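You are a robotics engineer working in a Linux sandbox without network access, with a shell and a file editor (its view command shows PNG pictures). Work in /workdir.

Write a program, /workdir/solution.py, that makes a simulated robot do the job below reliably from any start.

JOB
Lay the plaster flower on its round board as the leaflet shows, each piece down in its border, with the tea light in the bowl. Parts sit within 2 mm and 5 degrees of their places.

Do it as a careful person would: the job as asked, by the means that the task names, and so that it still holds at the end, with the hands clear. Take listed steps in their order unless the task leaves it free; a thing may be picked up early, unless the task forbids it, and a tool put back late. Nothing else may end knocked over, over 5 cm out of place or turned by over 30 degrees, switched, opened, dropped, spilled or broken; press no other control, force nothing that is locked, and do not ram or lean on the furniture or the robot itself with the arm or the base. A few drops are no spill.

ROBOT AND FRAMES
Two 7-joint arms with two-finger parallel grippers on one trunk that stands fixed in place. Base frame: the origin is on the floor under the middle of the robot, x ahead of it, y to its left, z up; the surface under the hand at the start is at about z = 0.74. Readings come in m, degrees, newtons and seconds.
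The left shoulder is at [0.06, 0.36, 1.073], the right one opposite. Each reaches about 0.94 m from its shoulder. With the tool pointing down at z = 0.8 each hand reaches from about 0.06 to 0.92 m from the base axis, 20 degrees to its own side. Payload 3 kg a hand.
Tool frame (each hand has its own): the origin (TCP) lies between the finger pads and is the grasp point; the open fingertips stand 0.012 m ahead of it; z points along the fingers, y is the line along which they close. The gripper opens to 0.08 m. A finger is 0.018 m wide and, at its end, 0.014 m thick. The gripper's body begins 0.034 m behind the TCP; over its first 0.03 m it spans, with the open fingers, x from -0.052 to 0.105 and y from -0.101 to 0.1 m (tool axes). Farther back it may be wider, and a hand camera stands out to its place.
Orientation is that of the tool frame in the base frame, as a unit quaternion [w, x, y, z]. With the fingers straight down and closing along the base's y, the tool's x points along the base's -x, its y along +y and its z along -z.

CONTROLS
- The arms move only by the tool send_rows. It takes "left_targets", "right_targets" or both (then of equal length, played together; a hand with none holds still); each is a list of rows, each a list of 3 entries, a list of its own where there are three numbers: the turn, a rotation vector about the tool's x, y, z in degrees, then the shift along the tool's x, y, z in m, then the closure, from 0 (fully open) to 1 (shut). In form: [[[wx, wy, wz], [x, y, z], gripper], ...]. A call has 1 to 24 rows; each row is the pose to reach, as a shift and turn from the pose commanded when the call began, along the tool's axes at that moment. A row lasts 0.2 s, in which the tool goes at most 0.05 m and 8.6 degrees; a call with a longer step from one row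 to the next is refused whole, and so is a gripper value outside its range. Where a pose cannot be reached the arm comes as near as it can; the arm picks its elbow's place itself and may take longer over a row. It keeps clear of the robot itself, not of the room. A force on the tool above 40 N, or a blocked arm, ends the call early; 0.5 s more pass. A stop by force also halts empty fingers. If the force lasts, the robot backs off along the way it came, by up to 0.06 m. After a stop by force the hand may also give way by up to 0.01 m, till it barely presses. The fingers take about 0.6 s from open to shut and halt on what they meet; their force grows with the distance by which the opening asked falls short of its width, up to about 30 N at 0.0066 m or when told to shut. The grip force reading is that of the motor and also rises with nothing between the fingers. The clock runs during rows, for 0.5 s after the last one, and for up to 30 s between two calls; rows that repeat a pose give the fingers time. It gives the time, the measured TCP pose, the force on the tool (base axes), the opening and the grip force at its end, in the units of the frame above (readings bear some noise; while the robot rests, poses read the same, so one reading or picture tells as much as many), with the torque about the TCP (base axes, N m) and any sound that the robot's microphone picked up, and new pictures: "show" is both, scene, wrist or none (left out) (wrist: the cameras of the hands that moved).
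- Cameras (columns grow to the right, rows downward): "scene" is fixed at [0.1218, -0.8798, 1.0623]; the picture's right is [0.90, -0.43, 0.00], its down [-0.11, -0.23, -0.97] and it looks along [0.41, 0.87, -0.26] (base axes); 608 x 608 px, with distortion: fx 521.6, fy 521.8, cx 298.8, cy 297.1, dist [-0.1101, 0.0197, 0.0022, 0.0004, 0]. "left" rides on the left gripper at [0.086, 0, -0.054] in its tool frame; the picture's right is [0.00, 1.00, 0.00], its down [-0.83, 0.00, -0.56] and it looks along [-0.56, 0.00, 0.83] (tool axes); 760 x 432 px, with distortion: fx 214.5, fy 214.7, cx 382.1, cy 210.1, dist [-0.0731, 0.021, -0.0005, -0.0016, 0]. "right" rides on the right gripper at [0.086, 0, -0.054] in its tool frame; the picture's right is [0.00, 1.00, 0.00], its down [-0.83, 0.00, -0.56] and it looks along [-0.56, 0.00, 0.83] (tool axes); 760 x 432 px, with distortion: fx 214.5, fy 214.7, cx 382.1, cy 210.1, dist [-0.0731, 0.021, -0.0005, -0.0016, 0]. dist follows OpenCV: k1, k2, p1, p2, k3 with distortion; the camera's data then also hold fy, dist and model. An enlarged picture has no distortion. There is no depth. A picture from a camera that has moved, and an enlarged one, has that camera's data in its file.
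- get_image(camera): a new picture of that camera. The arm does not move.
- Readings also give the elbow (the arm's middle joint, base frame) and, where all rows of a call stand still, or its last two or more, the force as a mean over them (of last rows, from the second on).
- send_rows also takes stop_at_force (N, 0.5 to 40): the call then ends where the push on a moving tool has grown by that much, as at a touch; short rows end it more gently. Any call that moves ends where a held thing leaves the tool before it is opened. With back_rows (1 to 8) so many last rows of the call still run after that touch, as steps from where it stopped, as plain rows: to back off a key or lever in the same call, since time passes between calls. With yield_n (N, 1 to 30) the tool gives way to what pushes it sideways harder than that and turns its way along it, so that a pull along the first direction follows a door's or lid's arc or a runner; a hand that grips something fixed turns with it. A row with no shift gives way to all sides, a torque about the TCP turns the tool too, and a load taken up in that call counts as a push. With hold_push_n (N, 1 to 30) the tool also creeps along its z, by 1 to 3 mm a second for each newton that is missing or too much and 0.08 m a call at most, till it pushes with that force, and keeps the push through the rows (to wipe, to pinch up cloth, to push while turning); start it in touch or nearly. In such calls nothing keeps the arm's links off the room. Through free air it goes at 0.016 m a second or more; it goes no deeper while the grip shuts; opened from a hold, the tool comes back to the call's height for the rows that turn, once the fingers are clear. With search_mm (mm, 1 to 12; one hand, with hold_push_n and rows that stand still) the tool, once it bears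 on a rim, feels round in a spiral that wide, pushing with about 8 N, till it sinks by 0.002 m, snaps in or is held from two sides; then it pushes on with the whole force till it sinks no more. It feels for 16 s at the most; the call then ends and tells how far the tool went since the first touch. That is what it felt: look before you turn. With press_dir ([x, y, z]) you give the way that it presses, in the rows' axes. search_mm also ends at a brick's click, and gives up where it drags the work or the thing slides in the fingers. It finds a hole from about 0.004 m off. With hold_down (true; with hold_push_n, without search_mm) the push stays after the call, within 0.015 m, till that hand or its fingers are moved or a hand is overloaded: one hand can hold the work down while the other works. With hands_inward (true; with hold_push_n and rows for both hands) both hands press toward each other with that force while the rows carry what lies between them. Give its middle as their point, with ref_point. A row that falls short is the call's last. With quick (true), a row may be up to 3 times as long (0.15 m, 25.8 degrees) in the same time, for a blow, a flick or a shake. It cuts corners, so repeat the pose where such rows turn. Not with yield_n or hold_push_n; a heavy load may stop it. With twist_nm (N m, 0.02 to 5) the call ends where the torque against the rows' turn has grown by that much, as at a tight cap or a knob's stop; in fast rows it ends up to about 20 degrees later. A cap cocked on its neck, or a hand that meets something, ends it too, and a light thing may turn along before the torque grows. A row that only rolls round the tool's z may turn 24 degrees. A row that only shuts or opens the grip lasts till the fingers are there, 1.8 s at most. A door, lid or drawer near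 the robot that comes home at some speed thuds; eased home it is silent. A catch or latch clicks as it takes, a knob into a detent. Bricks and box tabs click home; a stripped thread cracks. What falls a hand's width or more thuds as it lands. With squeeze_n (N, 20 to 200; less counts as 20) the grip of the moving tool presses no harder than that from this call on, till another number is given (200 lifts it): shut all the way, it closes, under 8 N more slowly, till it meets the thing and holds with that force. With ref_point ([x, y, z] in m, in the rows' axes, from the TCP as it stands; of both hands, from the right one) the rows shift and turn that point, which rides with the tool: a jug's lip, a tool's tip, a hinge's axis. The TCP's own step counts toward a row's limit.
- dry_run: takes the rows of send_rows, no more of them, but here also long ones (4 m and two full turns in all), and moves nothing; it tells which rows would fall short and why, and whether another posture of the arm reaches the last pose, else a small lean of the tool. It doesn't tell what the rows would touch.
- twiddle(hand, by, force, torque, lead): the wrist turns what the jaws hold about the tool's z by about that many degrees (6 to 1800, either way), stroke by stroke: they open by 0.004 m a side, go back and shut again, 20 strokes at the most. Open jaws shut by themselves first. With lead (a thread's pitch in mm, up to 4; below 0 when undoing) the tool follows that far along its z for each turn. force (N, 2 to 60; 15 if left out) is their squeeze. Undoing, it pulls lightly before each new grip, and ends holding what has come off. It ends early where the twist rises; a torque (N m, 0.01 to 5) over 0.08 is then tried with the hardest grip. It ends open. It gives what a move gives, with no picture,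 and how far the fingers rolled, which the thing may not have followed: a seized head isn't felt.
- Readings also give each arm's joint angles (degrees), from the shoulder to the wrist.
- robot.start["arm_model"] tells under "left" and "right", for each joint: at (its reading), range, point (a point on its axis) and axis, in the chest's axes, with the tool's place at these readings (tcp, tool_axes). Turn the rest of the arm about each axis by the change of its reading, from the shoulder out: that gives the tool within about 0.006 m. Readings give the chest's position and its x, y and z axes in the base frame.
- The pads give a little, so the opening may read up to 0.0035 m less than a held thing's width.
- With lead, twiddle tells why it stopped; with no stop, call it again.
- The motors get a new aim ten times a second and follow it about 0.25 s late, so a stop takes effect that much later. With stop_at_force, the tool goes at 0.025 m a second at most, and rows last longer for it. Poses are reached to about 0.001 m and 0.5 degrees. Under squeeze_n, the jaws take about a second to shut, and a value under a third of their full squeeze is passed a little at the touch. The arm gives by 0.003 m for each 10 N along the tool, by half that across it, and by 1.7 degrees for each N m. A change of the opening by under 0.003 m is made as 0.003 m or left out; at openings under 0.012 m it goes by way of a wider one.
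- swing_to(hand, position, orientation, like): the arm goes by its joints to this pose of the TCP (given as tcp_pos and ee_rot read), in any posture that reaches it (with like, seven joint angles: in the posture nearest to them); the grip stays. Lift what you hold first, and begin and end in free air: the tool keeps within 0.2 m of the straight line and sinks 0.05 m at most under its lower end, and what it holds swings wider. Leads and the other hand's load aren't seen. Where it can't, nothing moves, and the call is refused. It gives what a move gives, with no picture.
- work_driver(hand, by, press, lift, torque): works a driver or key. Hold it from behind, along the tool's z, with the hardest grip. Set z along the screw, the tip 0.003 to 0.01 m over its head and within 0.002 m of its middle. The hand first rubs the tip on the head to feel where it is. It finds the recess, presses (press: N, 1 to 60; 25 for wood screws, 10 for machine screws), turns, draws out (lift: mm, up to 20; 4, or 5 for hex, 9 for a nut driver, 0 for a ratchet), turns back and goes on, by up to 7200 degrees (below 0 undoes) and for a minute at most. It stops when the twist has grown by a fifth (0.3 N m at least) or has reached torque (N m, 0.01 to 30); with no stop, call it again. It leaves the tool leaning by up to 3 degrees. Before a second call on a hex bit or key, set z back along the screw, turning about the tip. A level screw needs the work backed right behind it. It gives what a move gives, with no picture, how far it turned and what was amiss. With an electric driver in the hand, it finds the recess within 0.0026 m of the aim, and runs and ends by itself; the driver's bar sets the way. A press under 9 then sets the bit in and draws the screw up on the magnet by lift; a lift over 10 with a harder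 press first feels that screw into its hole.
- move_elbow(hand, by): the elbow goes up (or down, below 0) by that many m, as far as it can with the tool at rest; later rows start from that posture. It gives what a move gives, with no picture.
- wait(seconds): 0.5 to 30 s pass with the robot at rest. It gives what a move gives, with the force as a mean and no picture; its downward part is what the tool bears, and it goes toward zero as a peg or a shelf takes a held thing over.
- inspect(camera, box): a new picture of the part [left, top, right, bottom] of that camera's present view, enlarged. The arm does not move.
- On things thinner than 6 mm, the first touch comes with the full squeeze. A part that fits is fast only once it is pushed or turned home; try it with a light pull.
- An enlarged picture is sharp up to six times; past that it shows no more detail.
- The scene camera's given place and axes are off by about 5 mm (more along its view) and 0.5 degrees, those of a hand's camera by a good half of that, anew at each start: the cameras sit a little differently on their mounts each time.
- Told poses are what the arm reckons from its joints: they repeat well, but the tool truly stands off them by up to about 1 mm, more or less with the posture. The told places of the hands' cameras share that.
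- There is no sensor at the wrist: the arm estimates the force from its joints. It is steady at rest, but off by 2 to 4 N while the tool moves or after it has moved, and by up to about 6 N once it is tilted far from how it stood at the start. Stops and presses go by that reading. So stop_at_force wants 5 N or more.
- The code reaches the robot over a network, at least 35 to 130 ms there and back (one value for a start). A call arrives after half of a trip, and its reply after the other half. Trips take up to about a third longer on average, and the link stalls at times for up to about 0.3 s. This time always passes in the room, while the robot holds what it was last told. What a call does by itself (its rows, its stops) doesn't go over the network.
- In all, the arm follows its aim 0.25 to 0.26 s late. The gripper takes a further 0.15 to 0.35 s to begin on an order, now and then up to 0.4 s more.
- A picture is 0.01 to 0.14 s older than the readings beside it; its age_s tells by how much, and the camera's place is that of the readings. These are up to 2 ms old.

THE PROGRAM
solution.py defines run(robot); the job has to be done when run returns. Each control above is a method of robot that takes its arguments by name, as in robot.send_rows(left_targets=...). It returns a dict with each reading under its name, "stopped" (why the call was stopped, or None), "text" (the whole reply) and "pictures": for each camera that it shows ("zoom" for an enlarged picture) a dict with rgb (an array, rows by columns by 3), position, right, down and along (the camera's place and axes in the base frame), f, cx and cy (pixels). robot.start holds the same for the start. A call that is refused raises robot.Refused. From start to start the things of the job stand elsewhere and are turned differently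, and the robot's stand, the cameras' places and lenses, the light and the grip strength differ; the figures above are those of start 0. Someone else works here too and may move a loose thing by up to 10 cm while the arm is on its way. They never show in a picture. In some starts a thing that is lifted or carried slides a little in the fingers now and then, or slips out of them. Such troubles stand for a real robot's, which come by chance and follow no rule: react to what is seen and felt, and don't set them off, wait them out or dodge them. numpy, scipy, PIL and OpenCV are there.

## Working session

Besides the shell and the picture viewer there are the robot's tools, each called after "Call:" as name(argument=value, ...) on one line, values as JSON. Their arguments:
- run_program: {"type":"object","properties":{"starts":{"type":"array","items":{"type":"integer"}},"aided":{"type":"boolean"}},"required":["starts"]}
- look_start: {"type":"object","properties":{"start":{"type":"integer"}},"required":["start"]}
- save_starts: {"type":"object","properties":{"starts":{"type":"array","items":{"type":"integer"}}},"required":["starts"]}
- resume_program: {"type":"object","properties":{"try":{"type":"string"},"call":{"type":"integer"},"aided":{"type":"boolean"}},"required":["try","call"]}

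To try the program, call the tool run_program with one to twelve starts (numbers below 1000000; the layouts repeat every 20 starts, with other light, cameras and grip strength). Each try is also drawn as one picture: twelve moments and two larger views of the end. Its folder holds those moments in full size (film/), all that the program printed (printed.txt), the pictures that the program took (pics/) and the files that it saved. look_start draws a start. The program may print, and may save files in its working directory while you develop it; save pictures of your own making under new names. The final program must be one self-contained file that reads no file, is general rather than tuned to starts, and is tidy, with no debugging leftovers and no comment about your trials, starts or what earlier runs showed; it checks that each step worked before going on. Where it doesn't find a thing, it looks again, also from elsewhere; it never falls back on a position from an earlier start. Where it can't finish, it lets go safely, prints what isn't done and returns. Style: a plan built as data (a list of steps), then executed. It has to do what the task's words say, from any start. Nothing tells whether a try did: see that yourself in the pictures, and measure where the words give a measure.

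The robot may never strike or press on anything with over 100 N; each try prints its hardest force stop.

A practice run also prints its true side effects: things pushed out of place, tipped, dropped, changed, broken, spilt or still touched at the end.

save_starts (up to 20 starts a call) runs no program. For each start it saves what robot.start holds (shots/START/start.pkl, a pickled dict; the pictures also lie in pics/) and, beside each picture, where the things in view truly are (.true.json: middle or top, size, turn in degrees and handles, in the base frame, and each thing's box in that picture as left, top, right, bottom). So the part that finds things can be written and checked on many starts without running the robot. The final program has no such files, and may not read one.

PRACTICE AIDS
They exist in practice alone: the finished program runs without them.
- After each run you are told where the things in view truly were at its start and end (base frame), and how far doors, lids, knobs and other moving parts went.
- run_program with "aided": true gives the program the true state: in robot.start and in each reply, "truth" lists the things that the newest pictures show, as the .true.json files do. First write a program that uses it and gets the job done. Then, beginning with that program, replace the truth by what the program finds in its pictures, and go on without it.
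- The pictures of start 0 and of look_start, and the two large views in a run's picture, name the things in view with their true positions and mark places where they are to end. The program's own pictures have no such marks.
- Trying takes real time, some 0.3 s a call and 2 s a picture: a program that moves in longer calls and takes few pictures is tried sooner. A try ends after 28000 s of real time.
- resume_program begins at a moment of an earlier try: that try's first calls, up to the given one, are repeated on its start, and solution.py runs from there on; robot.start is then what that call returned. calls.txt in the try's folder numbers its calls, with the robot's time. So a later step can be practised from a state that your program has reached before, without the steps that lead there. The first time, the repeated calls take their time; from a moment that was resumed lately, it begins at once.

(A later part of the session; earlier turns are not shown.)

View /workdir/my/m_scene0.png

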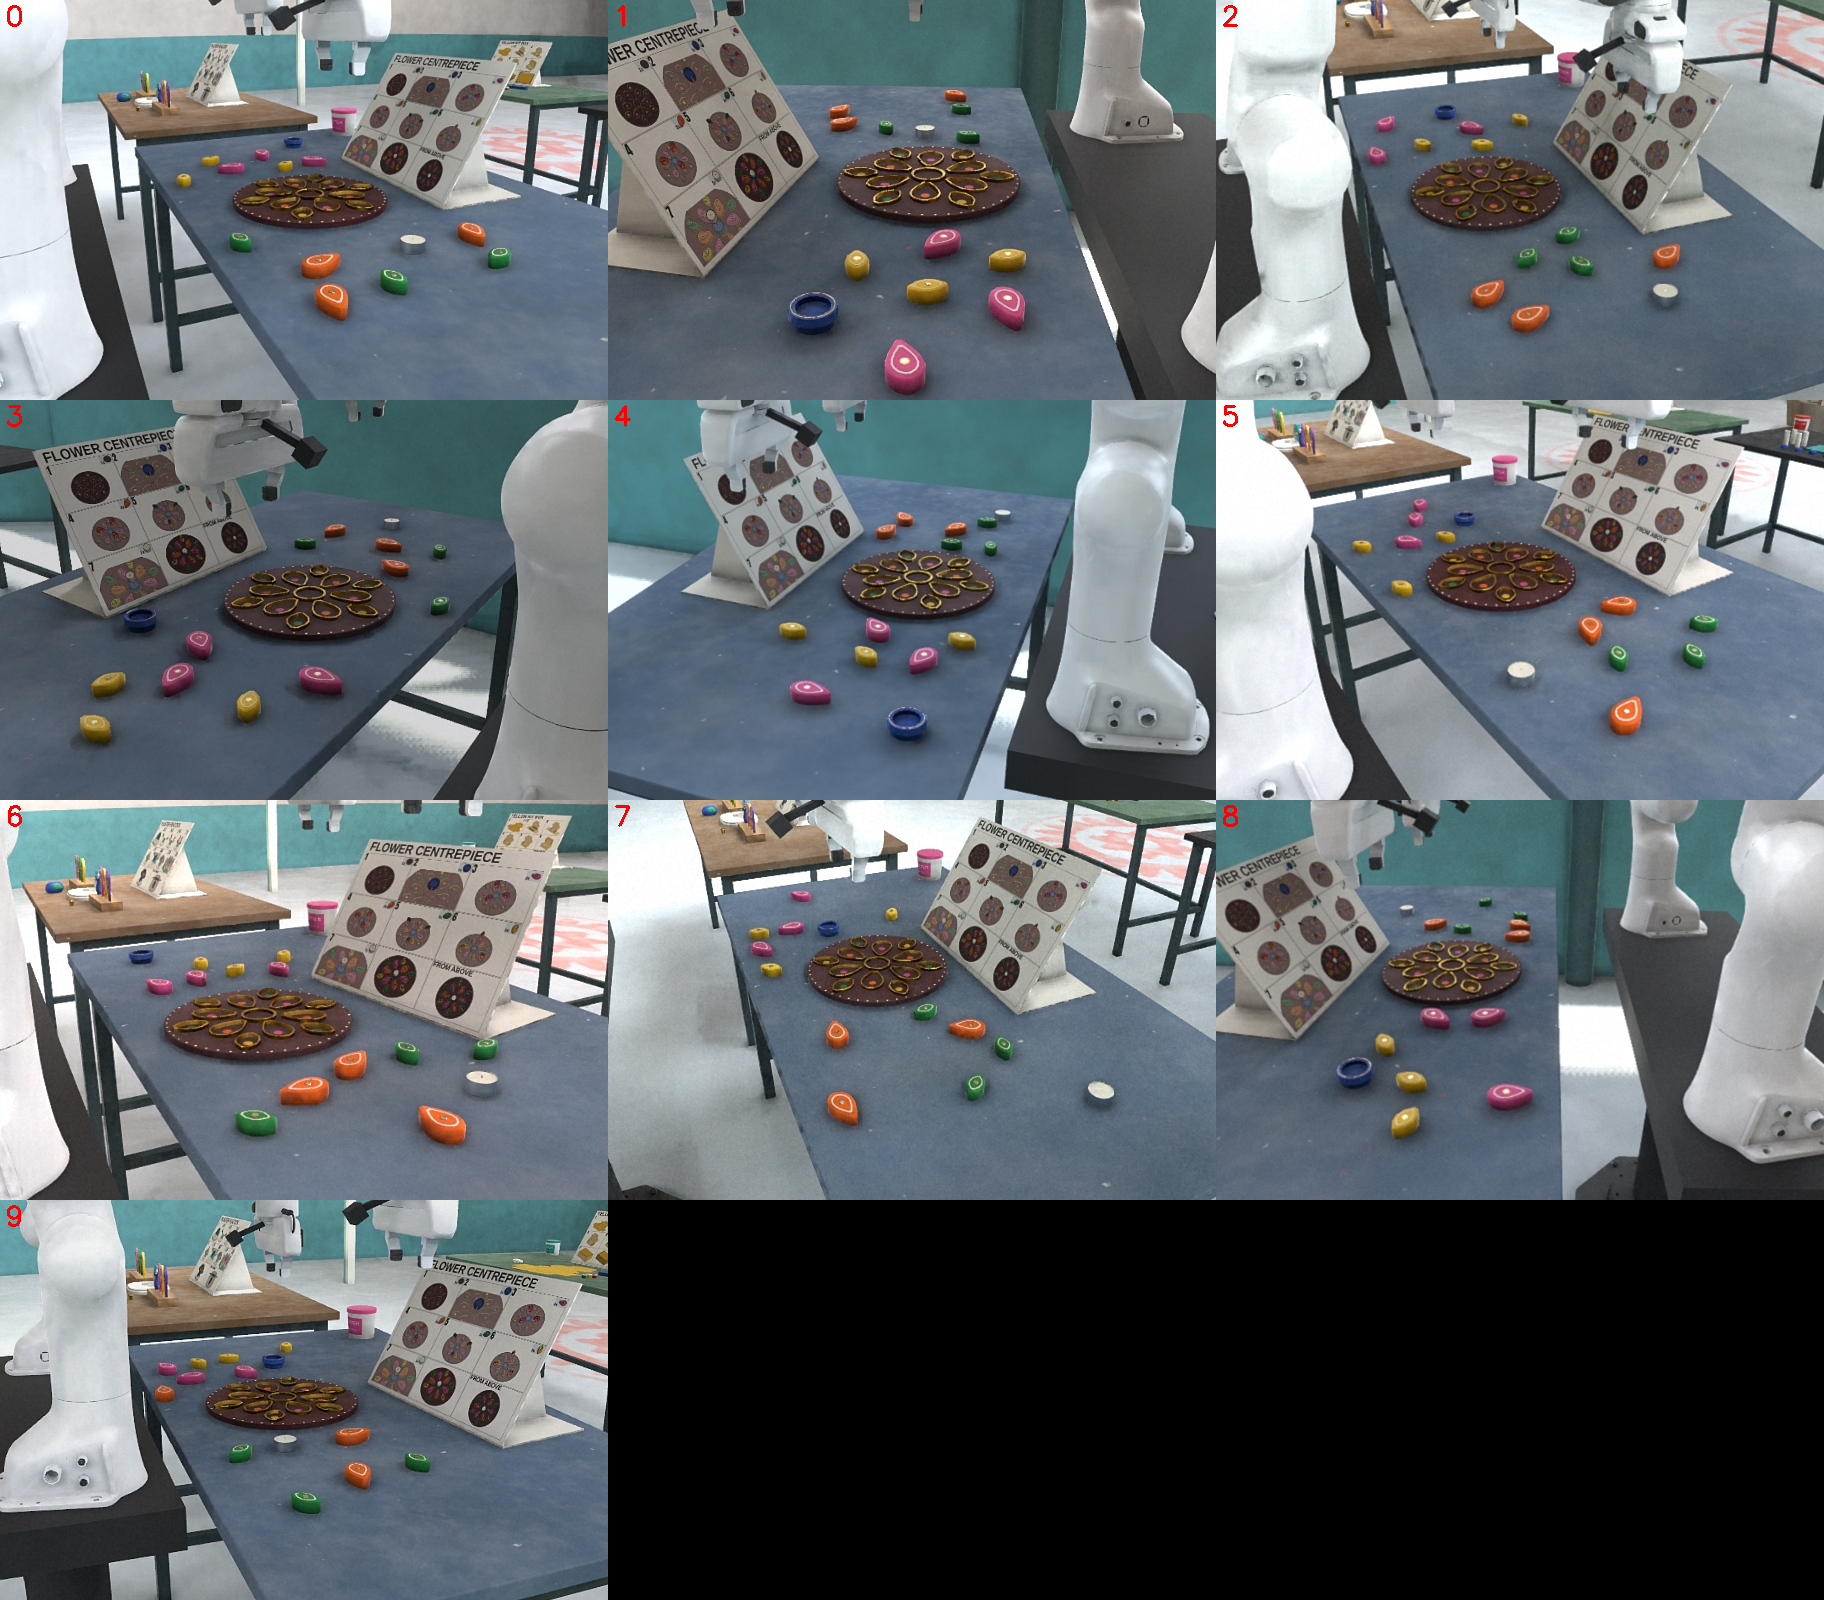

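View /workdir/my/m_scene1.png

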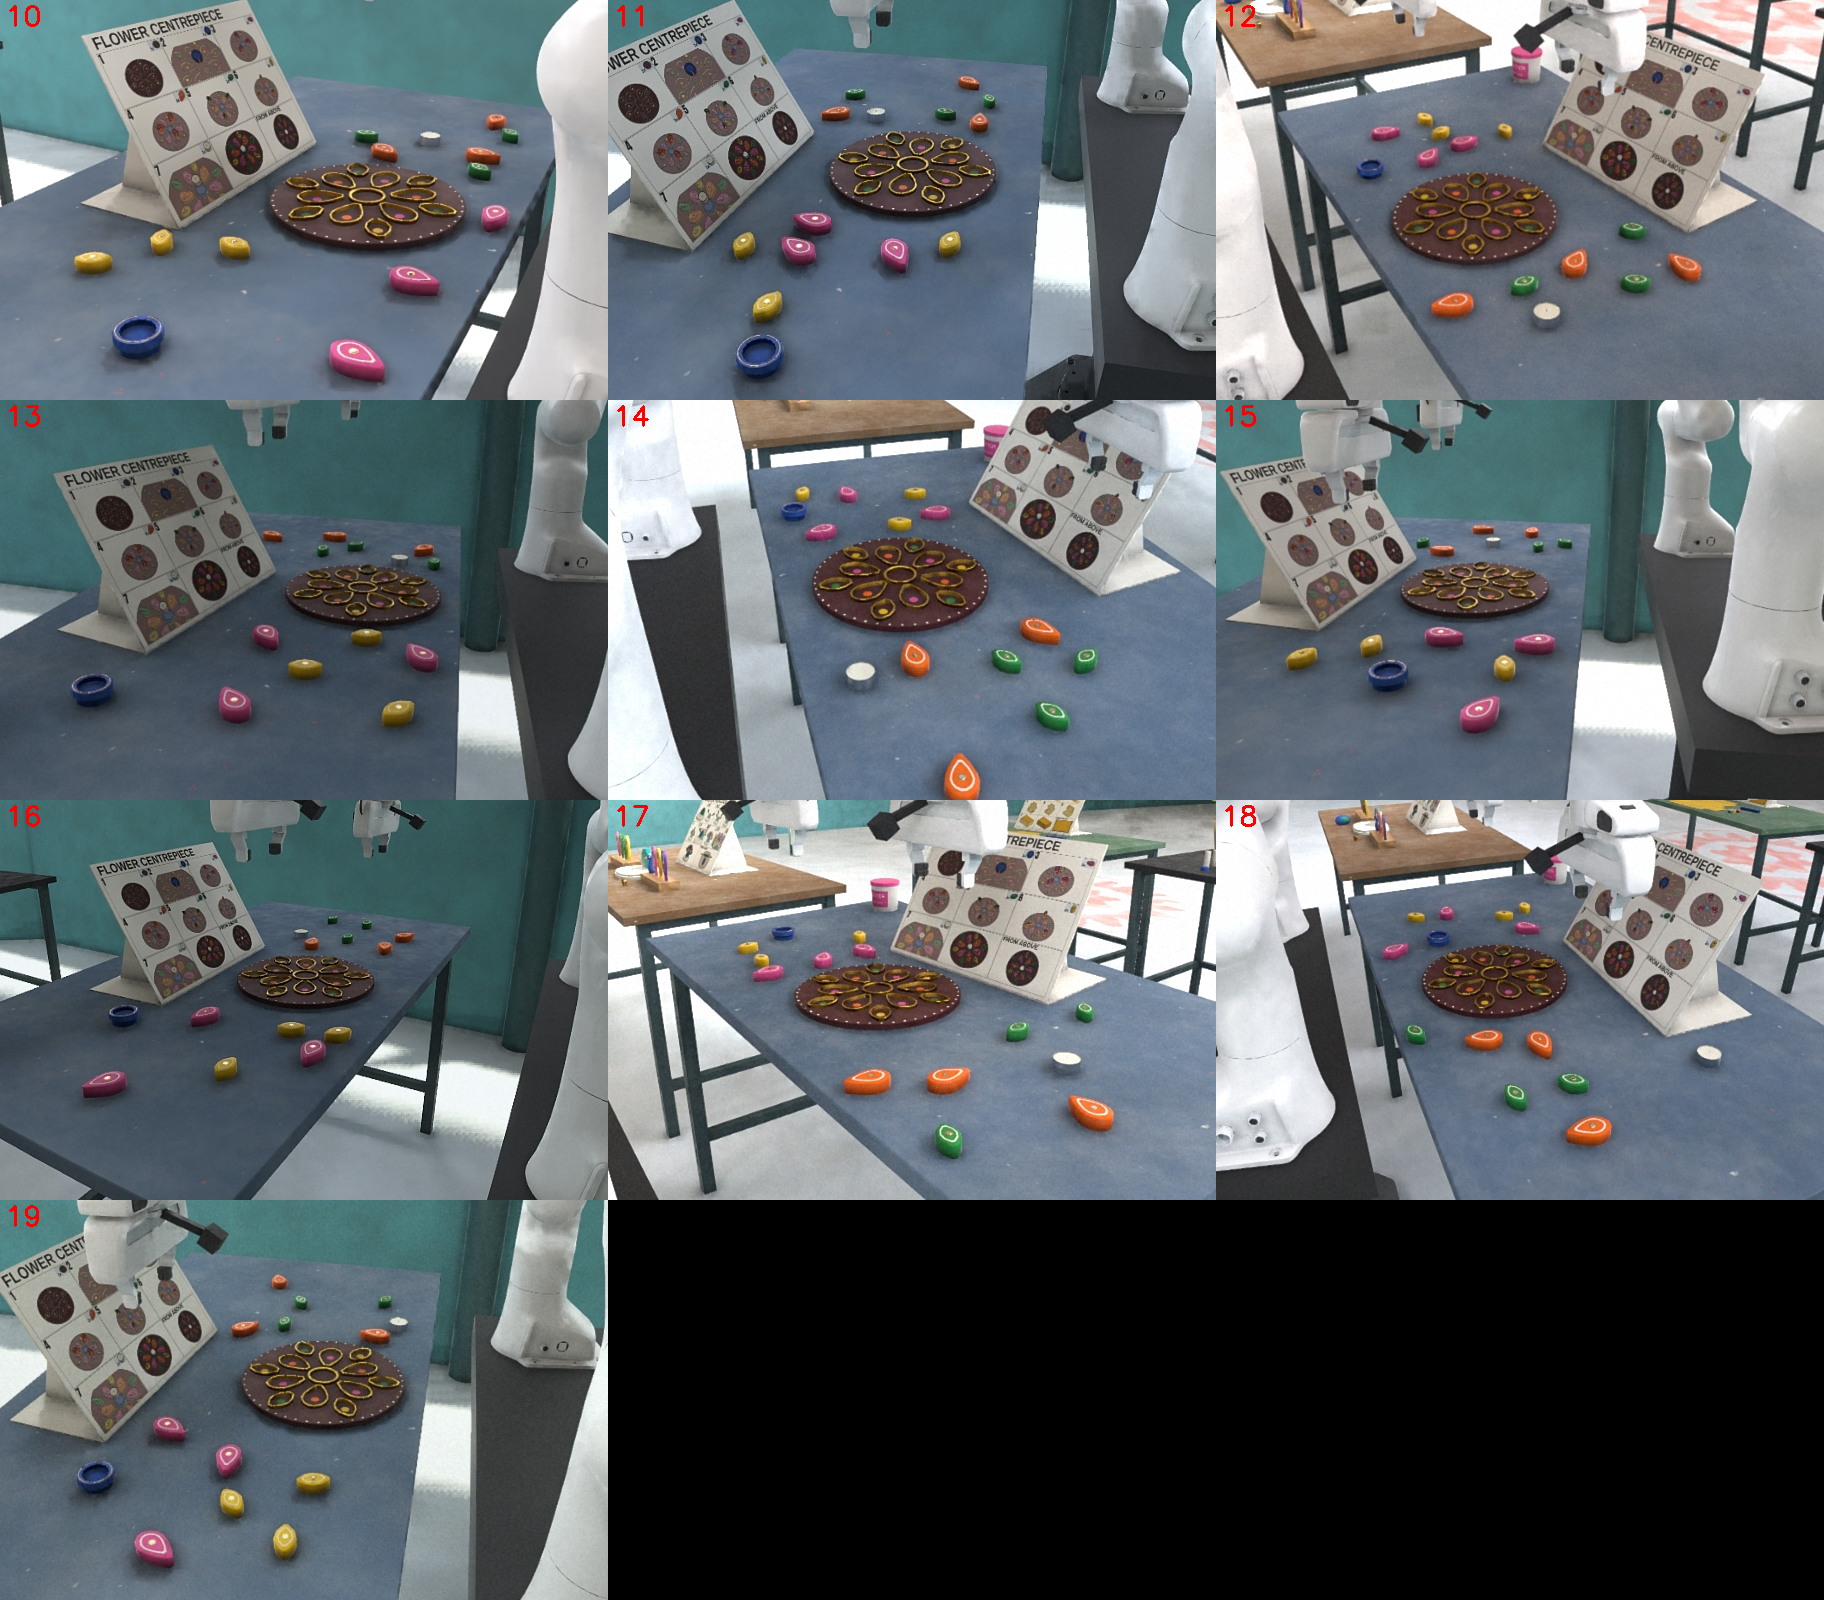

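```bash
cd /workdir; cat > solution.py <<'E'
import numpy as np, pickle
from scipy.spatial.transform import Rotation as Rot
def run(robot):
    out={}
    r=robot.inspect(camera='scene',box=[341,170,531,360]); print(r['text']); out['leaf']=r
    print({k:(v.shape if hasattr(v,'shape') and v.ndim>1 else v) for k,v in r['pictures']['zoom'].items()})
    r=robot.inspect(camera='scene',box=[230,250,400,420]); out['b']=r
    # left hand: move over the leaflet looking forward
    r=robot.send_rows(left_targets=[[[0,0,0],[0,0.02*i,0],0] for i in range(1,6)],right_targets=[[[0,0,0],[0.012*i,0.036*i,0.006*i],0] for i in range(1,6)],show='both'); print(r['text']); out['m']=r
    for box in ([250,20,510,280],[250,250,520,400],[320,100,440,220]):
        r=robot.inspect(camera='right',box=box); print(r['text'])
        print({k:(v.shape if hasattr(v,'shape') and v.ndim>1 else v) for k,v in r['pictures']['zoom'].items()})
    r=robot.send_rows(right_targets=[[[0,-4*i,0],[0.0,0.0,0.0],0] for i in range(1,16)],show='both'); print(r['text']); out['m']=r
    for box in ([230,60,530,360],[300,120,460,280]):
        r=robot.inspect(camera='right',box=box); print(r['text'])
    print(robot.dry_run(right_targets=[[[0,0,0],[-0.6,0,0],0]]))
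    print([a for a in dir(robot) if not a.startswith('_')])
E
```

```text
(no output)
```

Call:
run_program(starts=[0], aided=true)

```text
start 0: the program ran to its end; ended at 7 s after 10 calls; force stops 0; side effects: none; picture: runs/002_start0/film.png
truly, at the start (base frame, m): flower board middle [0.541, -0.016, 0.749], turned -93.0 degrees; pink plaster petal middle [0.469, 0.254, 0.749], turned -9.0 degrees; orange plaster petal middle [0.689, -0.3, 0.749], turned 77.0 degrees; pink plaster petal middle [0.582, 0.348, 0.749], turned 80.0 degrees; orange plaster petal middle [0.424, -0.293, 0.749], turned -168.0 degrees; pink plaster petal middle [0.671, 0.23, 0.749], turned 142.0 degrees; orange plaster petal middle [0.392, -0.387, 0.749], turned 83.0 degrees; green plaster leaf middle [0.349, -0.17, 0.749], turned 109.0 degrees; yellow plaster leaf middle [0.347, 0.206, 0.749], turned 80.0 degrees; green plaster leaf middle [0.484, -0.377, 0.749], turned -82.0 degrees; yellow plaster leaf middle [0.591, 0.219, 0.749], turned 29.0 degrees; green plaster leaf middle [0.66, -0.385, 0.749], turned 17.0 degrees; yellow plaster leaf middle [0.445, 0.348, 0.749], turned -166.0 degrees; lamp bowl middle [0.713, 0.443, 0.751], turned 150.0 degrees; tea light middle [0.58, -0.29, 0.749], turned 2.0 degrees; leaflet middle [0.845, 0.037, 0.873], turned -93.0 degrees
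truly, at the end (base frame, m): flower board middle [0.541, -0.016, 0.749], turned -93.0 degrees; pink plaster petal middle [0.469, 0.254, 0.749], turned -9.0 degrees; orange plaster petal middle [0.689, -0.3, 0.749], turned 77.0 degrees; pink plaster petal middle [0.582, 0.348, 0.749], turned 80.0 degrees; orange plaster petal middle [0.424, -0.293, 0.749], turned -168.0 degrees; pink plaster petal middle [0.671, 0.23, 0.749], turned 142.0 degrees; orange plaster petal middle [0.392, -0.387, 0.749], turned 83.0 degrees; green plaster leaf middle [0.349, -0.17, 0.749], turned 109.0 degrees; yellow plaster leaf middle [0.347, 0.206, 0.749], turned 80.0 degrees; green plaster leaf middle [0.484, -0.377, 0.749], turned -82.0 degrees; yellow plaster leaf middle [0.591, 0.219, 0.749], turned 29.0 degrees; green plaster leaf middle [0.66, -0.385, 0.749], turned 17.0 degrees; yellow plaster leaf middle [0.445, 0.348, 0.749], turned -166.0 degrees; lamp bowl middle [0.713, 0.443, 0.751], turned 150.0 degrees; tea light middle [0.58, -0.29, 0.749], turned 2.0 degrees; leaflet middle [0.845, 0.037, 0.873], turned -93.0 degrees
; it does with the tool turned by [11.0, -21.0, 18.0] degrees about the base axes)', 'truth': [{'name': 'flower board', 'centre': [0.541, -0.016, 0.749], 'size': [0.296, 0.296, 0.018], 'yaw': -93.0, 'tilt': 0, 'foot_top_z': [0.74, 0.758]}, {'name': 'pink plaster petal', 'centre': [0.469, 0.254, 0.749], 'size': [0.062, 0.038, 0.018], 'yaw': -9.0, 'tilt': 0, 'foot_top_z': [0.74, 0.758]}, {'name': 'orange plaster petal', 'centre': [0.689, -0.3, 0.749], 'size': [0.062, 0.038, 0.018], 'yaw': 77.0, 'tilt': 0, 'foot_top_z': [0.74, 0.758]}, {'name': 'pink plaster petal', 'centre': [0.582, 0.348, 0.749], 'size': [0.062, 0.038, 0.018], 'yaw': 80.0, 'tilt': 0, 'foot_top_z':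 [0.74, 0.758]}, {'name': 'orange plaster petal', 'centre': [0.424, -0.293, 0.749], 'size': [0.062, 0.038, 0.018], 'yaw': -168.0, 'tilt': 0, 'foot_top_z': [0.74, 0.758]}, {'name': 'pink plaster petal', 'centre': [0.671, 0.23, 0.749], 'size': [0.062, 0.038, 0.018], 'yaw': 142.0, 'tilt': 0, 'foot_top_z': [0.74, 0.758]}, {'name': 'orange plaster petal', 'centre': [0.392, -0.387, 0.749], 'size': [0.062, 0.038, 0.018], 'yaw': 83.0, 'tilt': 0, 'foot_top_z': [0.74, 0.758]}, {'name': 'green plaster leaf', 'centre': [0.349, -0.17, 0.749], 'size': [0.046, 0.029, 0.018], 'yaw': 109.0, 'tilt': 0, 'foot_top_z': [0.74, 0.758]}, {'name': 'yellow plaster leaf', 'centre': [0.347, 0.206, 0.749], 'size': [0.046, 0.029, 0.018], 'yaw': 80.0, 'tilt': 0, 'foot_top_z': [0.74, 0.758]}, {'name': 'green plaster leaf', 'centre': [0.484, -0.377, 0.749], 'size': [0.046, 0.029, 0.018], 'yaw': -82.0, 'tilt': 0, 'foot_top_z': [0.74, 0.758]}, {'name': 'yellow plaster leaf', 'centre': [0.591, 0.219, 0.749], 'size': [0.046, 0.029, 0.018], 'yaw': 29.0, 'tilt': 0, 'foot_top_z': [0.74, 0.758]}, {'name': 'green plaster leaf', 'centre': [0.66, -0.385, 0.749], 'size': [0.046, 0.029, 0.018], 'yaw': 17.0, 'tilt': 0, 'foot_top_z': [0.74, 0.758]}, {'name': 'yellow plaster leaf', 'centre': [0.445, 0.348, 0.749], 'size': [0.046, 0.029, 0.018], 'yaw': -166.0, 'tilt': 0, 'foot_top_z': [0.74, 0.758]}, {'name': 'lamp bowl', 'centre': [0.713, 0.443, 0.751], 'size': [0.054, 0.054, 0.022], 'yaw': 150.0, 'tilt': 0, 'foot_top_z': [0.74, 0.762]}, {'name': 'tea light', 'centre': [0.58, -0.29, 0.749], 'size': [0.038, 0.038, 0.018], 'yaw': 2.0, 'tilt': 0, 'foot_top_z': [0.74, 0.757]}, {'name': 'leaflet', 'centre': [0.845, 0.037, 0.873], 'size': [0.42, 0.193, 0.265], 'yaw': -93.0, 'tilt': 0, 'foot_top_z': [0.74, 1.005]}], 'pictures':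 {}}
['Refused', 'start']
```

```bash
cd /workdir; ls -R runs/002_start0; cat runs/002_start0/calls.txt; cut -c1-900 runs/002_start0/printed.txt
```

```text
runs/002_start0:
calls.txt
film
film.png
pics
printed.txt
solution.py

runs/002_start0/film:
00_0s.png
01_0s.png
02_2s.png
03_2s.png
04_2s.png
05_2s.png
06_7s.png
07_7s.png
08_7s.png
09_7s.png
10_7s.png
11_7s.png

runs/002_start0/pics:
000_left.json
000_left.png
000_right.json
000_right.png
000_scene.json
000_scene.png
001_zoom.json
001_zoom.png
002_zoom.json
002_zoom.png
003_left.json
003_left.png
003_right.json
003_right.png
003_scene.json
003_scene.png
004_zoom.json
004_zoom.png
005_zoom.json
005_zoom.png
006_zoom.json
006_zoom.png
007_right.json
007_right.png
007_scene.json
007_scene.png
008_zoom.json
008_zoom.png
009_zoom.json
009_zoom.png
1 0.1 s inspect
2 0.1 s inspect
3 1.7 s send_rows
4 1.8 s inspect
5 1.9 s inspect
6 1.9 s inspect
7 6.7 s send_rows
8 6.8 s inspect
9 6.9 s inspect
10 7.0 s dry_run
3.09 times; it has an f, cx and cy of its own
{'position': array([ 0.1218, -0.8798,  1.0623]), 'right': array([ 0.9034, -0.4289,  0.    ]), 'down': array([-0.1095, -0.2306, -0.9669]), 'along': array([ 0.4146,  0.8734, -0.2553]), 'f': 1610.3, 'cx': -130.4, 'cy': 407.6, 'age_s': 0.056, 'rgb': (608, 608, 3)}
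time: 1.7
left_tcp_pos: [0.5212, 0.293, 1.0636]
left_ee_rot: [-0.001, 0.003, 1.0, 0.0]
left_ft_force: [-0.3, -1.0, -0.2]
left_torque: [-0.05, 0.11, -0.01]
left_opening: 0.0799
left_gripper_force: 0.0
left_joint angles: [9.9, -13.4, -1.6, 134.7, -0.4, 58.8, 8.3]
left_elbow: [0.067, 0.3611, 1.4001]
right_tcp_pos: [0.4444, -0.0146, 0.9809]
right_ee_rot: [0.0, 0.001, 1.0, -0.002]
right_ft_force: [0.6, -1.4, 0.8]
right_torque: [-0.08, -0.08, 0.06]
right_opening: 0.0799
right_gripper_force: 0.0
right_joint angles: [24.3, 1.5, 17.7, 131.0, -0.8, 47.6, 42.6]
right_elbow: [0.1291, -0.3011, 1.387]
left joints allow a turn about the tool's z of: [220.0, -110.0]
right joints allow a turn about the tool's z of: [70.0, -250.0]
chest position: [-0.0, -0.0, 1.0729]
chest axes: [[1.0, 0.0, -0.0001], [0.0, 1.0, 0.0001], [0.0001, -0.0001, 1.0]]
1.58 times; it has an f, cx and cy of its own
{'position': array([ 0.3569, -0.0153,  1.0344]), 'right': array([ 0.0013,  1.    , -0.0016]), 'down': array([ 8.275e-01, -2.000e-04,  5.614e-01]), 'along': array([ 0.5614, -0.002 , -0.8275]), 'f': 339.7, 'cx': 382.2, 'cy': 319.8, 'age_s': 0.015, 'rgb': (434, 760, 3)}
2.64 times; it has an f, cx and cy of its own
{'position': array([ 0.3568, -0.0155,  1.0346]), 'right': array([ 8.e-04,  1.e+00, -9.e-04]), 'down': array([ 8.276e-01, -2.000e-04,  5.614e-01]), 'along': array([ 0.5614, -0.0013, -0.8276]), 'f': 566.6, 'cx': 369.4, 'cy': -103.6, 'age_s': 0.032, 'rgb': (434, 760, 3)}
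3.54 times; it has an f, cx and cy of its own
{'position': array([ 0.3569, -0.0158,  1.0347]), 'right': array([ 8.e-04,  1.e+00, -2.e-04]), 'down': array([ 8.274e-01, -5.000e-04,  5.616e-01]), 'along': array([ 5.616e-01, -7.000e-04, -8.274e-01]), 'f': 760.0, 'cx': 387.0, 'cy': 398.7, 'age_s': 0.046, 'rgb': (434, 760, 3)}
time: 6.7
left_tcp_pos: [0.5213, 0.2926, 1.0636]
left_ee_rot: [-0.001, 0.002, 1.0, 0.001]
left_ft_force: [-0.4, -0.4, -1.2]
left_torque: [-0.01, 0.04, 0.0]
left_opening: 0.0799
left_gripper_force: 0.1
left_joint angles: [9.9, -13.4, -1.5, 134.6, -0.4, 58.8, 8.4]
left_elbow: [0.067, 0.3611, 1.4001]
right_tcp_pos: [0.4448, -0.0157, 0.9819]
right_ee_rot: [0.5, 0.002, 0.866, 0.001]
right_ft_force: [0.6, 1.4, -0.1]
right_torque: [0.04, 0.28, -0.1]
right_opening: 0.0799
right_gripper_force: 0.0
right_joint angles: [-39.0, -55.6, 90.7, 153.9, -11.8, -7.1, 81.6]
right_elbow: [-0.0908, -0.1309, 1.2511]
right joints allow a turn about the tool's z of: [110.0, -340.0]
chest position: [0.0001, -0.0, 1.0729]
chest axes: [[1.0, 0.0, -0.0002], [0.0, 1.0, 0.0001], [0.0002, -0.0001, 1.0]]
1.37 times; it has an f, cx and cy of its own
2.66 times; it has an f, cx and cy of its own
{'stopped': None, 'text': 'right hand would fall short: row 1 (row 1: the arm is stretched; short by 0.007 m and 0.0 degrees; no clear posture reaches the last pose from here; it does with the tool turned by [11.0, -21.0, 18.0] degrees about the base axes)', 'right hand would fall short': 'row 1 (row 1: the arm is stretched; short by 0.007 m and 0.0 degrees; no clear posture reaches the last pose from here; it does with the tool turned by [11.0, -21.0, 18.0] degrees about the base axes)', 'truth': [{'name': 'flower board', 'centre': [0.541, -0.016, 0.749], 'size': [0.296, 0.296, 0.018], 'yaw': -93.0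, 'tilt': 0, 'foot_top_z': [0.74, 0.758]}, {'name': 'pink plaster petal', 'centre': [0.469, 0.254, 0.749], 'size': [0.062, 0.038, 0.018], 'yaw': -9.0, 'tilt': 0, 'foot_top_z': [0.74, 0.758]}, {'name': 'orange plaster petal', 'centre': [0.689, -0.3, 0.749], 'size': [0.062, 0.038, 0.018], 'yaw':
['Refused', 'start']
```

View /workdir/runs/002_start0/film.png

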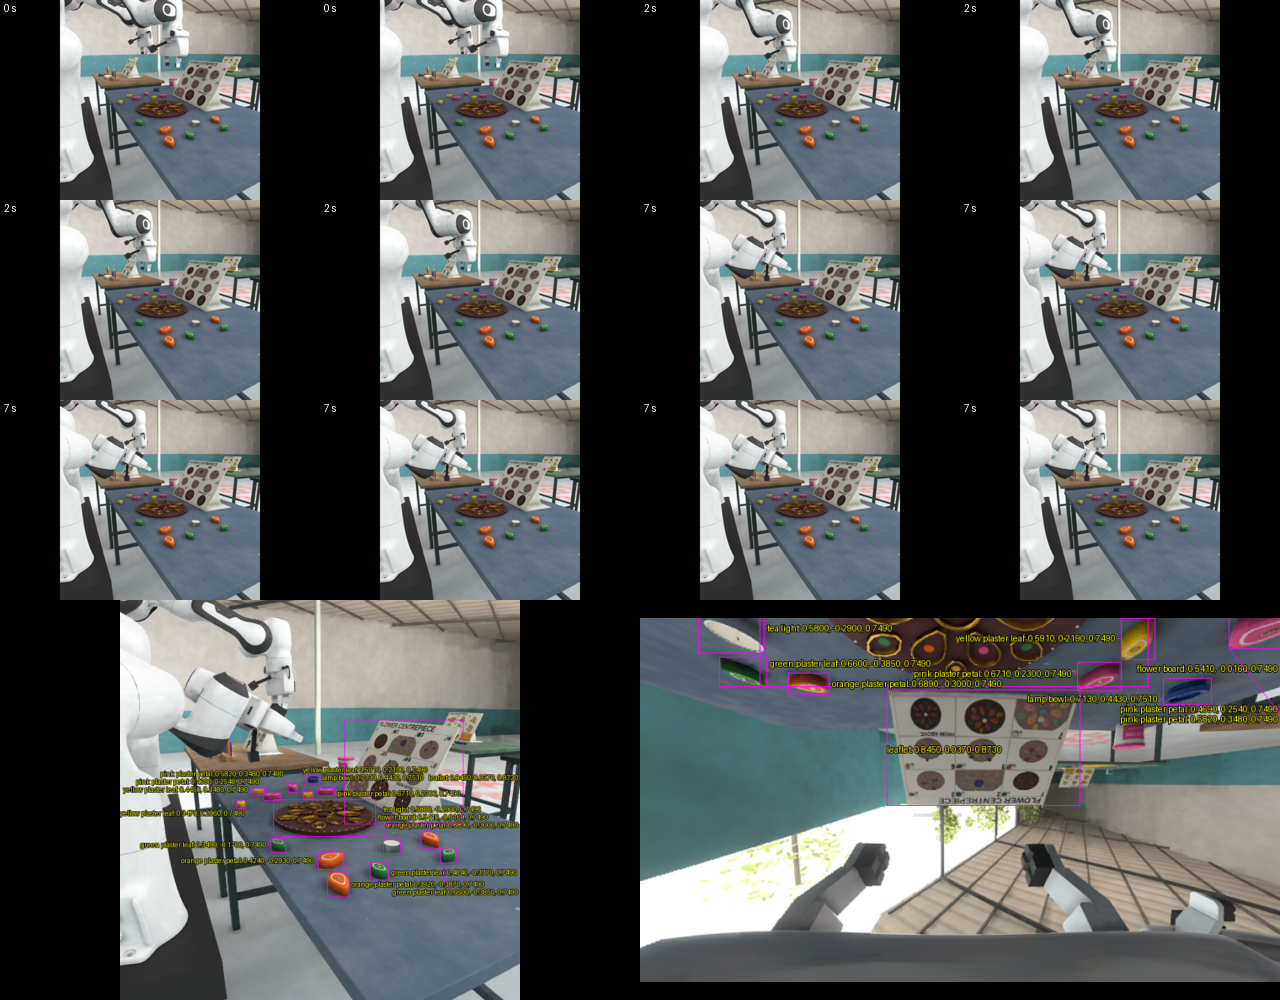

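View /workdir/runs/002_start0/pics/001_zoom.png

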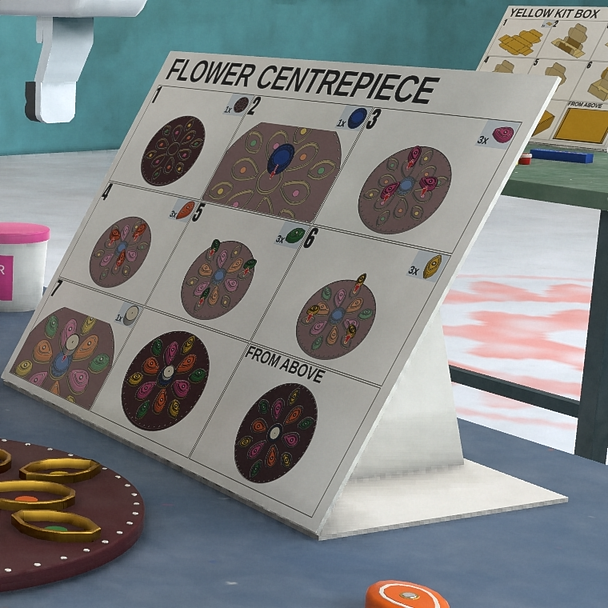

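View /workdir/runs/002_start0/pics/004_zoom.png

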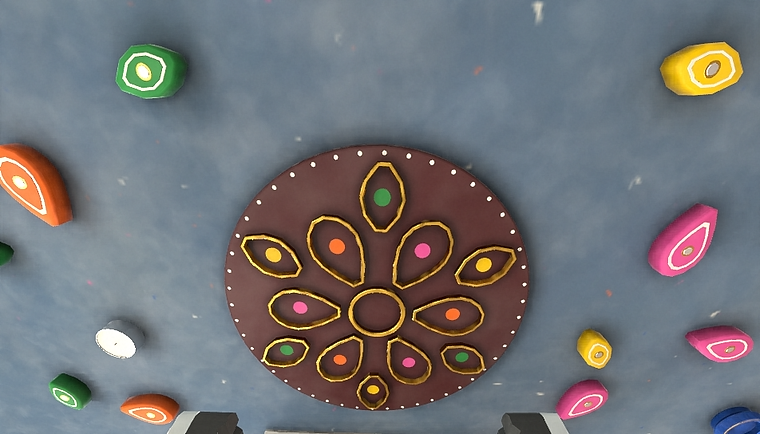

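View /workdir/runs/002_start0/pics/006_zoom.png

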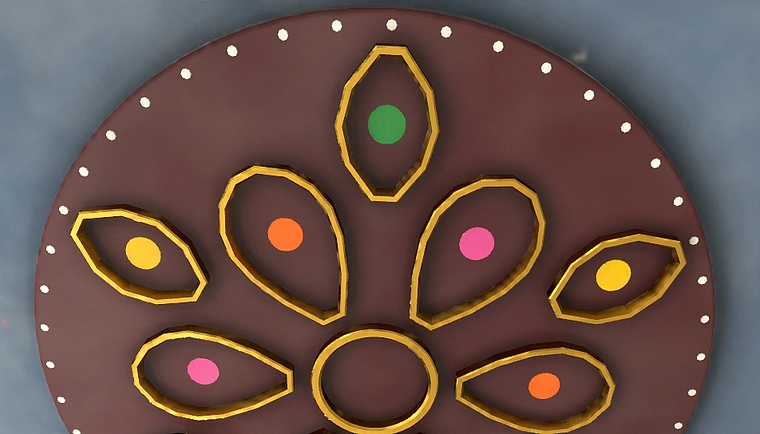

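View /workdir/runs/002_start0/pics/009_zoom.png

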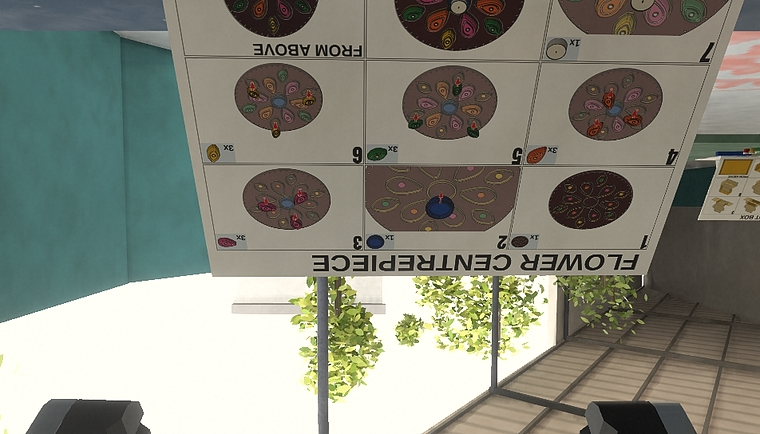

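```bash
cd /workdir; cat > my/explib.py <<'E'
import numpy as np, pickle, cv2
from scipy.spatial.transform import Rotation as Rot
def Rdown(yaw,tilt=0):
    return Rot.from_euler('z',yaw,degrees=True)*Rot.from_quat([0,1,0,0])*Rot.from_euler('y',tilt,degrees=True)
class X:
    def __init__(s,robot):
        s.robot=robot; s.last=dict(robot.start); s.grip={'left':0,'right':0}; s.log=[]
    def pose(s,h):
        q=s.last[h+'_ee_rot']; return np.array(s.last[h+'_tcp_pos']),Rot.from_quat([q[1],q[2],q[3],q[0]])
    def go(s,h,p,R,grip=None,step=0.04,hold=3,**kw):
        if grip is not None: s.grip[h]=grip
        while True:
            p0,R0=s.pose(h)
            d=R0.inv().apply(np.array(p)-p0); w=(R0.inv()*R).as_rotvec(degrees=True)
            n=int(max(1,np.ceil(np.linalg.norm(d)/step),np.ceil(np.linalg.norm(w)/8)))
            rows=[[list(w*i/n),list(d*i/n),s.grip[h]] for i in range(1,n+1)]
            rows+=[rows[-1]]*hold
            r=s.robot.send_rows(**{h+'_targets':rows[:24]},**kw); s.last.update(r)
            if r['stopped']: print('stopped',r['stopped']); return r
            if n<=24: return r
    def proj(s,pic,P):
        P=np.atleast_2d(P)-pic['position']
        x=P@pic['right']/(P@pic['along']); y=P@pic['down']/(P@pic['along'])
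        k1,k2,p1,p2,k3=pic.get('dist',[0]*5); r2=x*x+y*y; g=1+k1*r2+k2*r2*r2
        return np.c_[pic['cx']+pic['f']*(x*g+2*p1*x*y+p2*(r2+2*x*x)),pic['cy']+pic.get('fy',pic['f'])*(y*g+p1*(r2+2*y*y)+2*p2*x*y)]
    def cam(s,h):
        if h=='scene': return s.robot.start['pictures'][h]
        pic=dict(s.robot.start['pictures'][h]); st=s.robot.start
        q=st[h+'_ee_rot']; R0=Rot.from_quat([q[1],q[2],q[3],q[0]]); p,R=s.pose(h); D=R*R0.inv()
        pic['position']=p+D.apply(pic['position']-np.array(st[h+'_tcp_pos']))
        for k in ('right','down','along'): pic[k]=D.apply(pic[k])
        return pic
    def zoom(s,h,c,rad,tag,hand=None):
        a=np.linspace(0,6.28,24); P=np.array(c)+rad*np.c_[np.cos(a),np.sin(a),0*a]
        pic=s.cam(h); uv=s.proj(pic,np.r_[P+[0,0,.01],P-[0,0,.01]]); H,W=pic['rgb'].shape[:2]
        lo=np.clip(uv.min(0),0,[W,H]); hi=np.clip(uv.max(0),0,[W,H])
        box=[int(lo[0]),int(lo[1]),int(hi[0]),int(hi[1])]
        r=s.robot.inspect(camera=h,box=box)
        print(tag,box,r['text'][:60],r['pictures']['zoom']['f'],r['pictures']['zoom']['cx'],r['pictures']['zoom']['cy'])
        s.log.append(dict(tag=tag,cam=h,box=box,pic=r['pictures']['zoom'],last={k:v for k,v in s.last.items() if k!='pictures'}))
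    def save(s): pickle.dump(s.log,open('log.pkl','wb'))
E
cat my/explib.py > solution.py; cat >> solution.py <<'E'
def run(robot):
    x=X(robot)
    x.go('left',[0.45,0.45,1.05],Rdown(0))
    B=np.array([0.541,-0.016,0.75])
    def over(h,c,z,yaw,back=0.086):
        R=Rdown(yaw); p=np.array([c[0],c[1],z])-R.apply([back,0,0]); x.go(h,p,R); x.last.update(robot.wait(seconds=0.5))
    for z,yaw,back in [(0.98,0,0.03),(0.90,0,0.03),(0.90,45,0.03),(0.90,-45,0.03),(0.90,-90,0.03),(0.9,-135,0.03),(0.9,-45,0.08),(0.86,0,0.03)]:
        over('right',B,z,yaw,back); x.zoom('right',B,0.15,f'board {z} {yaw}')
    for c,tag in [(B,'ring'),(B+[-0.108,0.005,0],'leafslot'),(B+[0.004,0.07,0],'petalslot'),(B+[-0.004,-0.07,0],'petalslot')]:
        over('right',c,0.83,0); x.zoom('right',c,0.05,tag)
        over('right',c,0.81,0,0.0); x.zoom('right',c,0.05,tag+' obl')
    x.go('right',[0.5,-0.2,0.9],Rdown(0))
    for c,tag in [([0.424,-0.293,0.75],'opetal'),([0.484,-0.377,0.75],'gleaf'),([0.58,-0.29,0.75],'tea')]:
        for yaw,back,z in [(0,0.086,0.83),(0,0,0.80),(-90,0,0.80)]:
            over('right',c,z,yaw,back); x.zoom('right',c,0.036,f'{tag} {yaw} {back}')
        x.zoom('scene',c,0.036,tag+' scene')
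    x.go('right',[0.45,-0.45,1.0],Rdown(0))
    x.zoom('scene',B+[0,-0.09,0],0.06,'board scene')
    for c,tag in [([0.713,0.443,0.75],'bowl'),([0.582,0.348,0.75],'ppetal'),([0.445,0.348,0.75],'yleaf')]:
        for yaw,back,z in [(0,0.086,0.83),(0,0,0.80),(0,-0.08,0.79)]:
            over('left',c,z+0.03,yaw,back);over('left',c,z,yaw,back); x.zoom('left',c,0.036,f'{tag} {yaw} {back}')
            over('left',c,z+0.03,yaw,back)
        x.zoom('scene',c,0.036,tag+' scene')
    x.go('left',[0.6,0.1,0.93],Rdown(0))
    x.go('left',[0.62,0.03,0.95],Rdown(0,-25))
    for dy in (-0.13,0,0.13):
        for k in (0,1,2):
            x.zoom('left',np.array([0.76+0.05*k,0.04+dy,0.78+0.075*k]),0.05,'leaflet')
    x.save()
E
```

```text
(no output)
```

Call:
run_program(starts=[0])

```text
start 0: the program ran to its end; ended at 174 s after 159 calls; force stops 0; side effects: none; picture: runs/003_start0/film.png
truly, at the start (base frame, m): flower board middle [0.541, -0.016, 0.749], turned -93.0 degrees; pink plaster petal middle [0.469, 0.254, 0.749], turned -9.0 degrees; orange plaster petal middle [0.689, -0.3, 0.749], turned 77.0 degrees; pink plaster petal middle [0.582, 0.348, 0.749], turned 80.0 degrees; orange plaster petal middle [0.424, -0.293, 0.749], turned -168.0 degrees; pink plaster petal middle [0.671, 0.23, 0.749], turned 142.0 degrees; orange plaster petal middle [0.392, -0.387, 0.749], turned 83.0 degrees; green plaster leaf middle [0.349, -0.17, 0.749], turned 109.0 degrees; yellow plaster leaf middle [0.347, 0.206, 0.749], turned 80.0 degrees; green plaster leaf middle [0.484, -0.377, 0.749], turned -82.0 degrees; yellow plaster leaf middle [0.591, 0.219, 0.749], turned 29.0 degrees; green plaster leaf middle [0.66, -0.385, 0.749], turned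 17.0 degrees; yellow plaster leaf middle [0.445, 0.348, 0.749], turned -166.0 degrees; lamp bowl middle [0.713, 0.443, 0.751], turned 150.0 degrees; tea light middle [0.58, -0.29, 0.749], turned 2.0 degrees; leaflet middle [0.845, 0.037, 0.873], turned -93.0 degrees
truly, at the end (base frame, m): flower board middle [0.541, -0.016, 0.749], turned -93.0 degrees; pink plaster petal middle [0.469, 0.254, 0.749], turned -9.0 degrees; orange plaster petal middle [0.689, -0.3, 0.749], turned 77.0 degrees; pink plaster petal middle [0.582, 0.348, 0.749], turned 80.0 degrees; orange plaster petal middle [0.424, -0.293, 0.749], turned -168.0 degrees; pink plaster petal middle [0.671, 0.23, 0.749], turned 142.0 degrees; orange plaster petal middle [0.392, -0.387, 0.749], turned 83.0 degrees; green plaster leaf middle [0.349, -0.17, 0.749], turned 109.0 degrees; yellow plaster leaf middle [0.347, 0.206, 0.749], turned 80.0 degrees; green plaster leaf middle [0.484, -0.377, 0.749], turned -82.0 degrees; yellow plaster leaf middle [0.591, 0.219, 0.749], turned 29.0 degrees; green plaster leaf middle [0.66, -0.385, 0.749], turned 17.0 degrees; yellow plaster leaf middle [0.445, 0.348, 0.749], turned -166.0 degrees; lamp bowl middle [0.713, 0.443, 0.751], turned 150.0 degrees; tea light middle [0.58, -0.29, 0.749], turned 2.0 degrees; leaflet middle [0.845, 0.037, 0.873], turned -93.0 degrees
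 0, 457, 143] 2.80 times; it has an f, cx and cy of its own 600.1 372.8 623.1
tea 0 0 [323, 173, 446, 282] 3.94 times; it has an f, cx and cy of its own 844.4 369.7 146.9
tea -90 0 [323, 173, 444, 281] 3.97 times; it has an f, cx and cy of its own 852.6 373.6 148.4
tea scene [381, 358, 429, 389] 12.42 times; it has an f, cx and cy of its own 6479.1 -1024.8 -650.4
board scene [291, 324, 359, 358] 8.92 times; it has an f, cx and cy of its own 4653.2 69.4 -88.2
bowl 0 0.086 [307, 0, 453, 142] 2.82 times; it has an f, cx and cy of its own 604.2 384.7 627.1
bowl 0 0 [321, 172, 444, 280] 3.97 times; it has an f, cx and cy of its own 851.7 377.8 152.5
bowl 0 -0.08 [335, 277, 428, 347] 5.87 times; it has an f, cx and cy of its own 1258.6 382.3 -394.9
bowl scene [274, 267, 299, 279] 14.46 times; it has an f, cx and cy of its own 7543.1 481.8 652.1
ppetal 0 0.086 [309, 0, 455, 141] 2.84 times; it has an f, cx and cy of its own 608.5 378.7 631.4
ppetal 0 0 [320, 172, 442, 280] 3.97 times; it has an f, cx and cy of its own 852.6 383.9 152.6
ppetal 0 -0.08 [334, 277, 427, 347] 5.87 times; it has an f, cx and cy of its own 1258.6 388.2 -394.9
ppetal scene [241, 277, 269, 292] 14.46 times; it has an f, cx and cy of its own 7543.1 938.1 486.9
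yleaf 0 0.086 [308, 0, 455, 142] 2.82 times; it has an f, cx and cy of its own 604.2 380.2 627.1
yleaf 0 0 [320, 172, 443, 281] 3.94 times; it has an f, cx and cy of its own 844.4 381.7 151.2
yleaf 0 -0.08 [336, 276, 429, 346] 5.88 times; it has an f, cx and cy of its own 1260.5 376.5 -390.1
yleaf scene [189, 283, 218, 298] 14.46 times; it has an f, cx and cy of its own 7543.1 1687.6 400.5
leaflet [258, 156, 334, 210] 7.86 times; it has an f, cx and cy of its own 1685.3 1068.4 435.1
leaflet [260, 228, 335, 266] 9.77 times; it has an f, cx and cy of its own 2095.7 1221.6 -150.3
leaflet [263, 297, 336, 319] 9.92 times; it has an f, cx and cy of its own 2127.9 1222.9 -780.3
leaflet [353, 156, 426, 211] 7.84 times; it has an f, cx and cy of its own 1681.7 320.7 426.8
leaflet [353, 228, 425, 267] 10.47 times; it has an f, cx and cy of its own 2245.4 305.9 -177.2
leaflet [354, 298, 424, 320] 10.64 times; it has an f, cx and cy of its own 2282.4 303.4 -854.0
leaflet [444, 157, 521, 211] 7.79 times; it has an f, cx and cy of its own 1671.0 -423.9 426.8
leaflet [443, 228, 519, 266] 9.44 times; it has an f, cx and cy of its own 2025.1 -579.8 -141.2
leaflet [441, 297, 515, 319] 9.61 times; it has an f, cx and cy of its own 2061.3 -577.8 -755.3
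```

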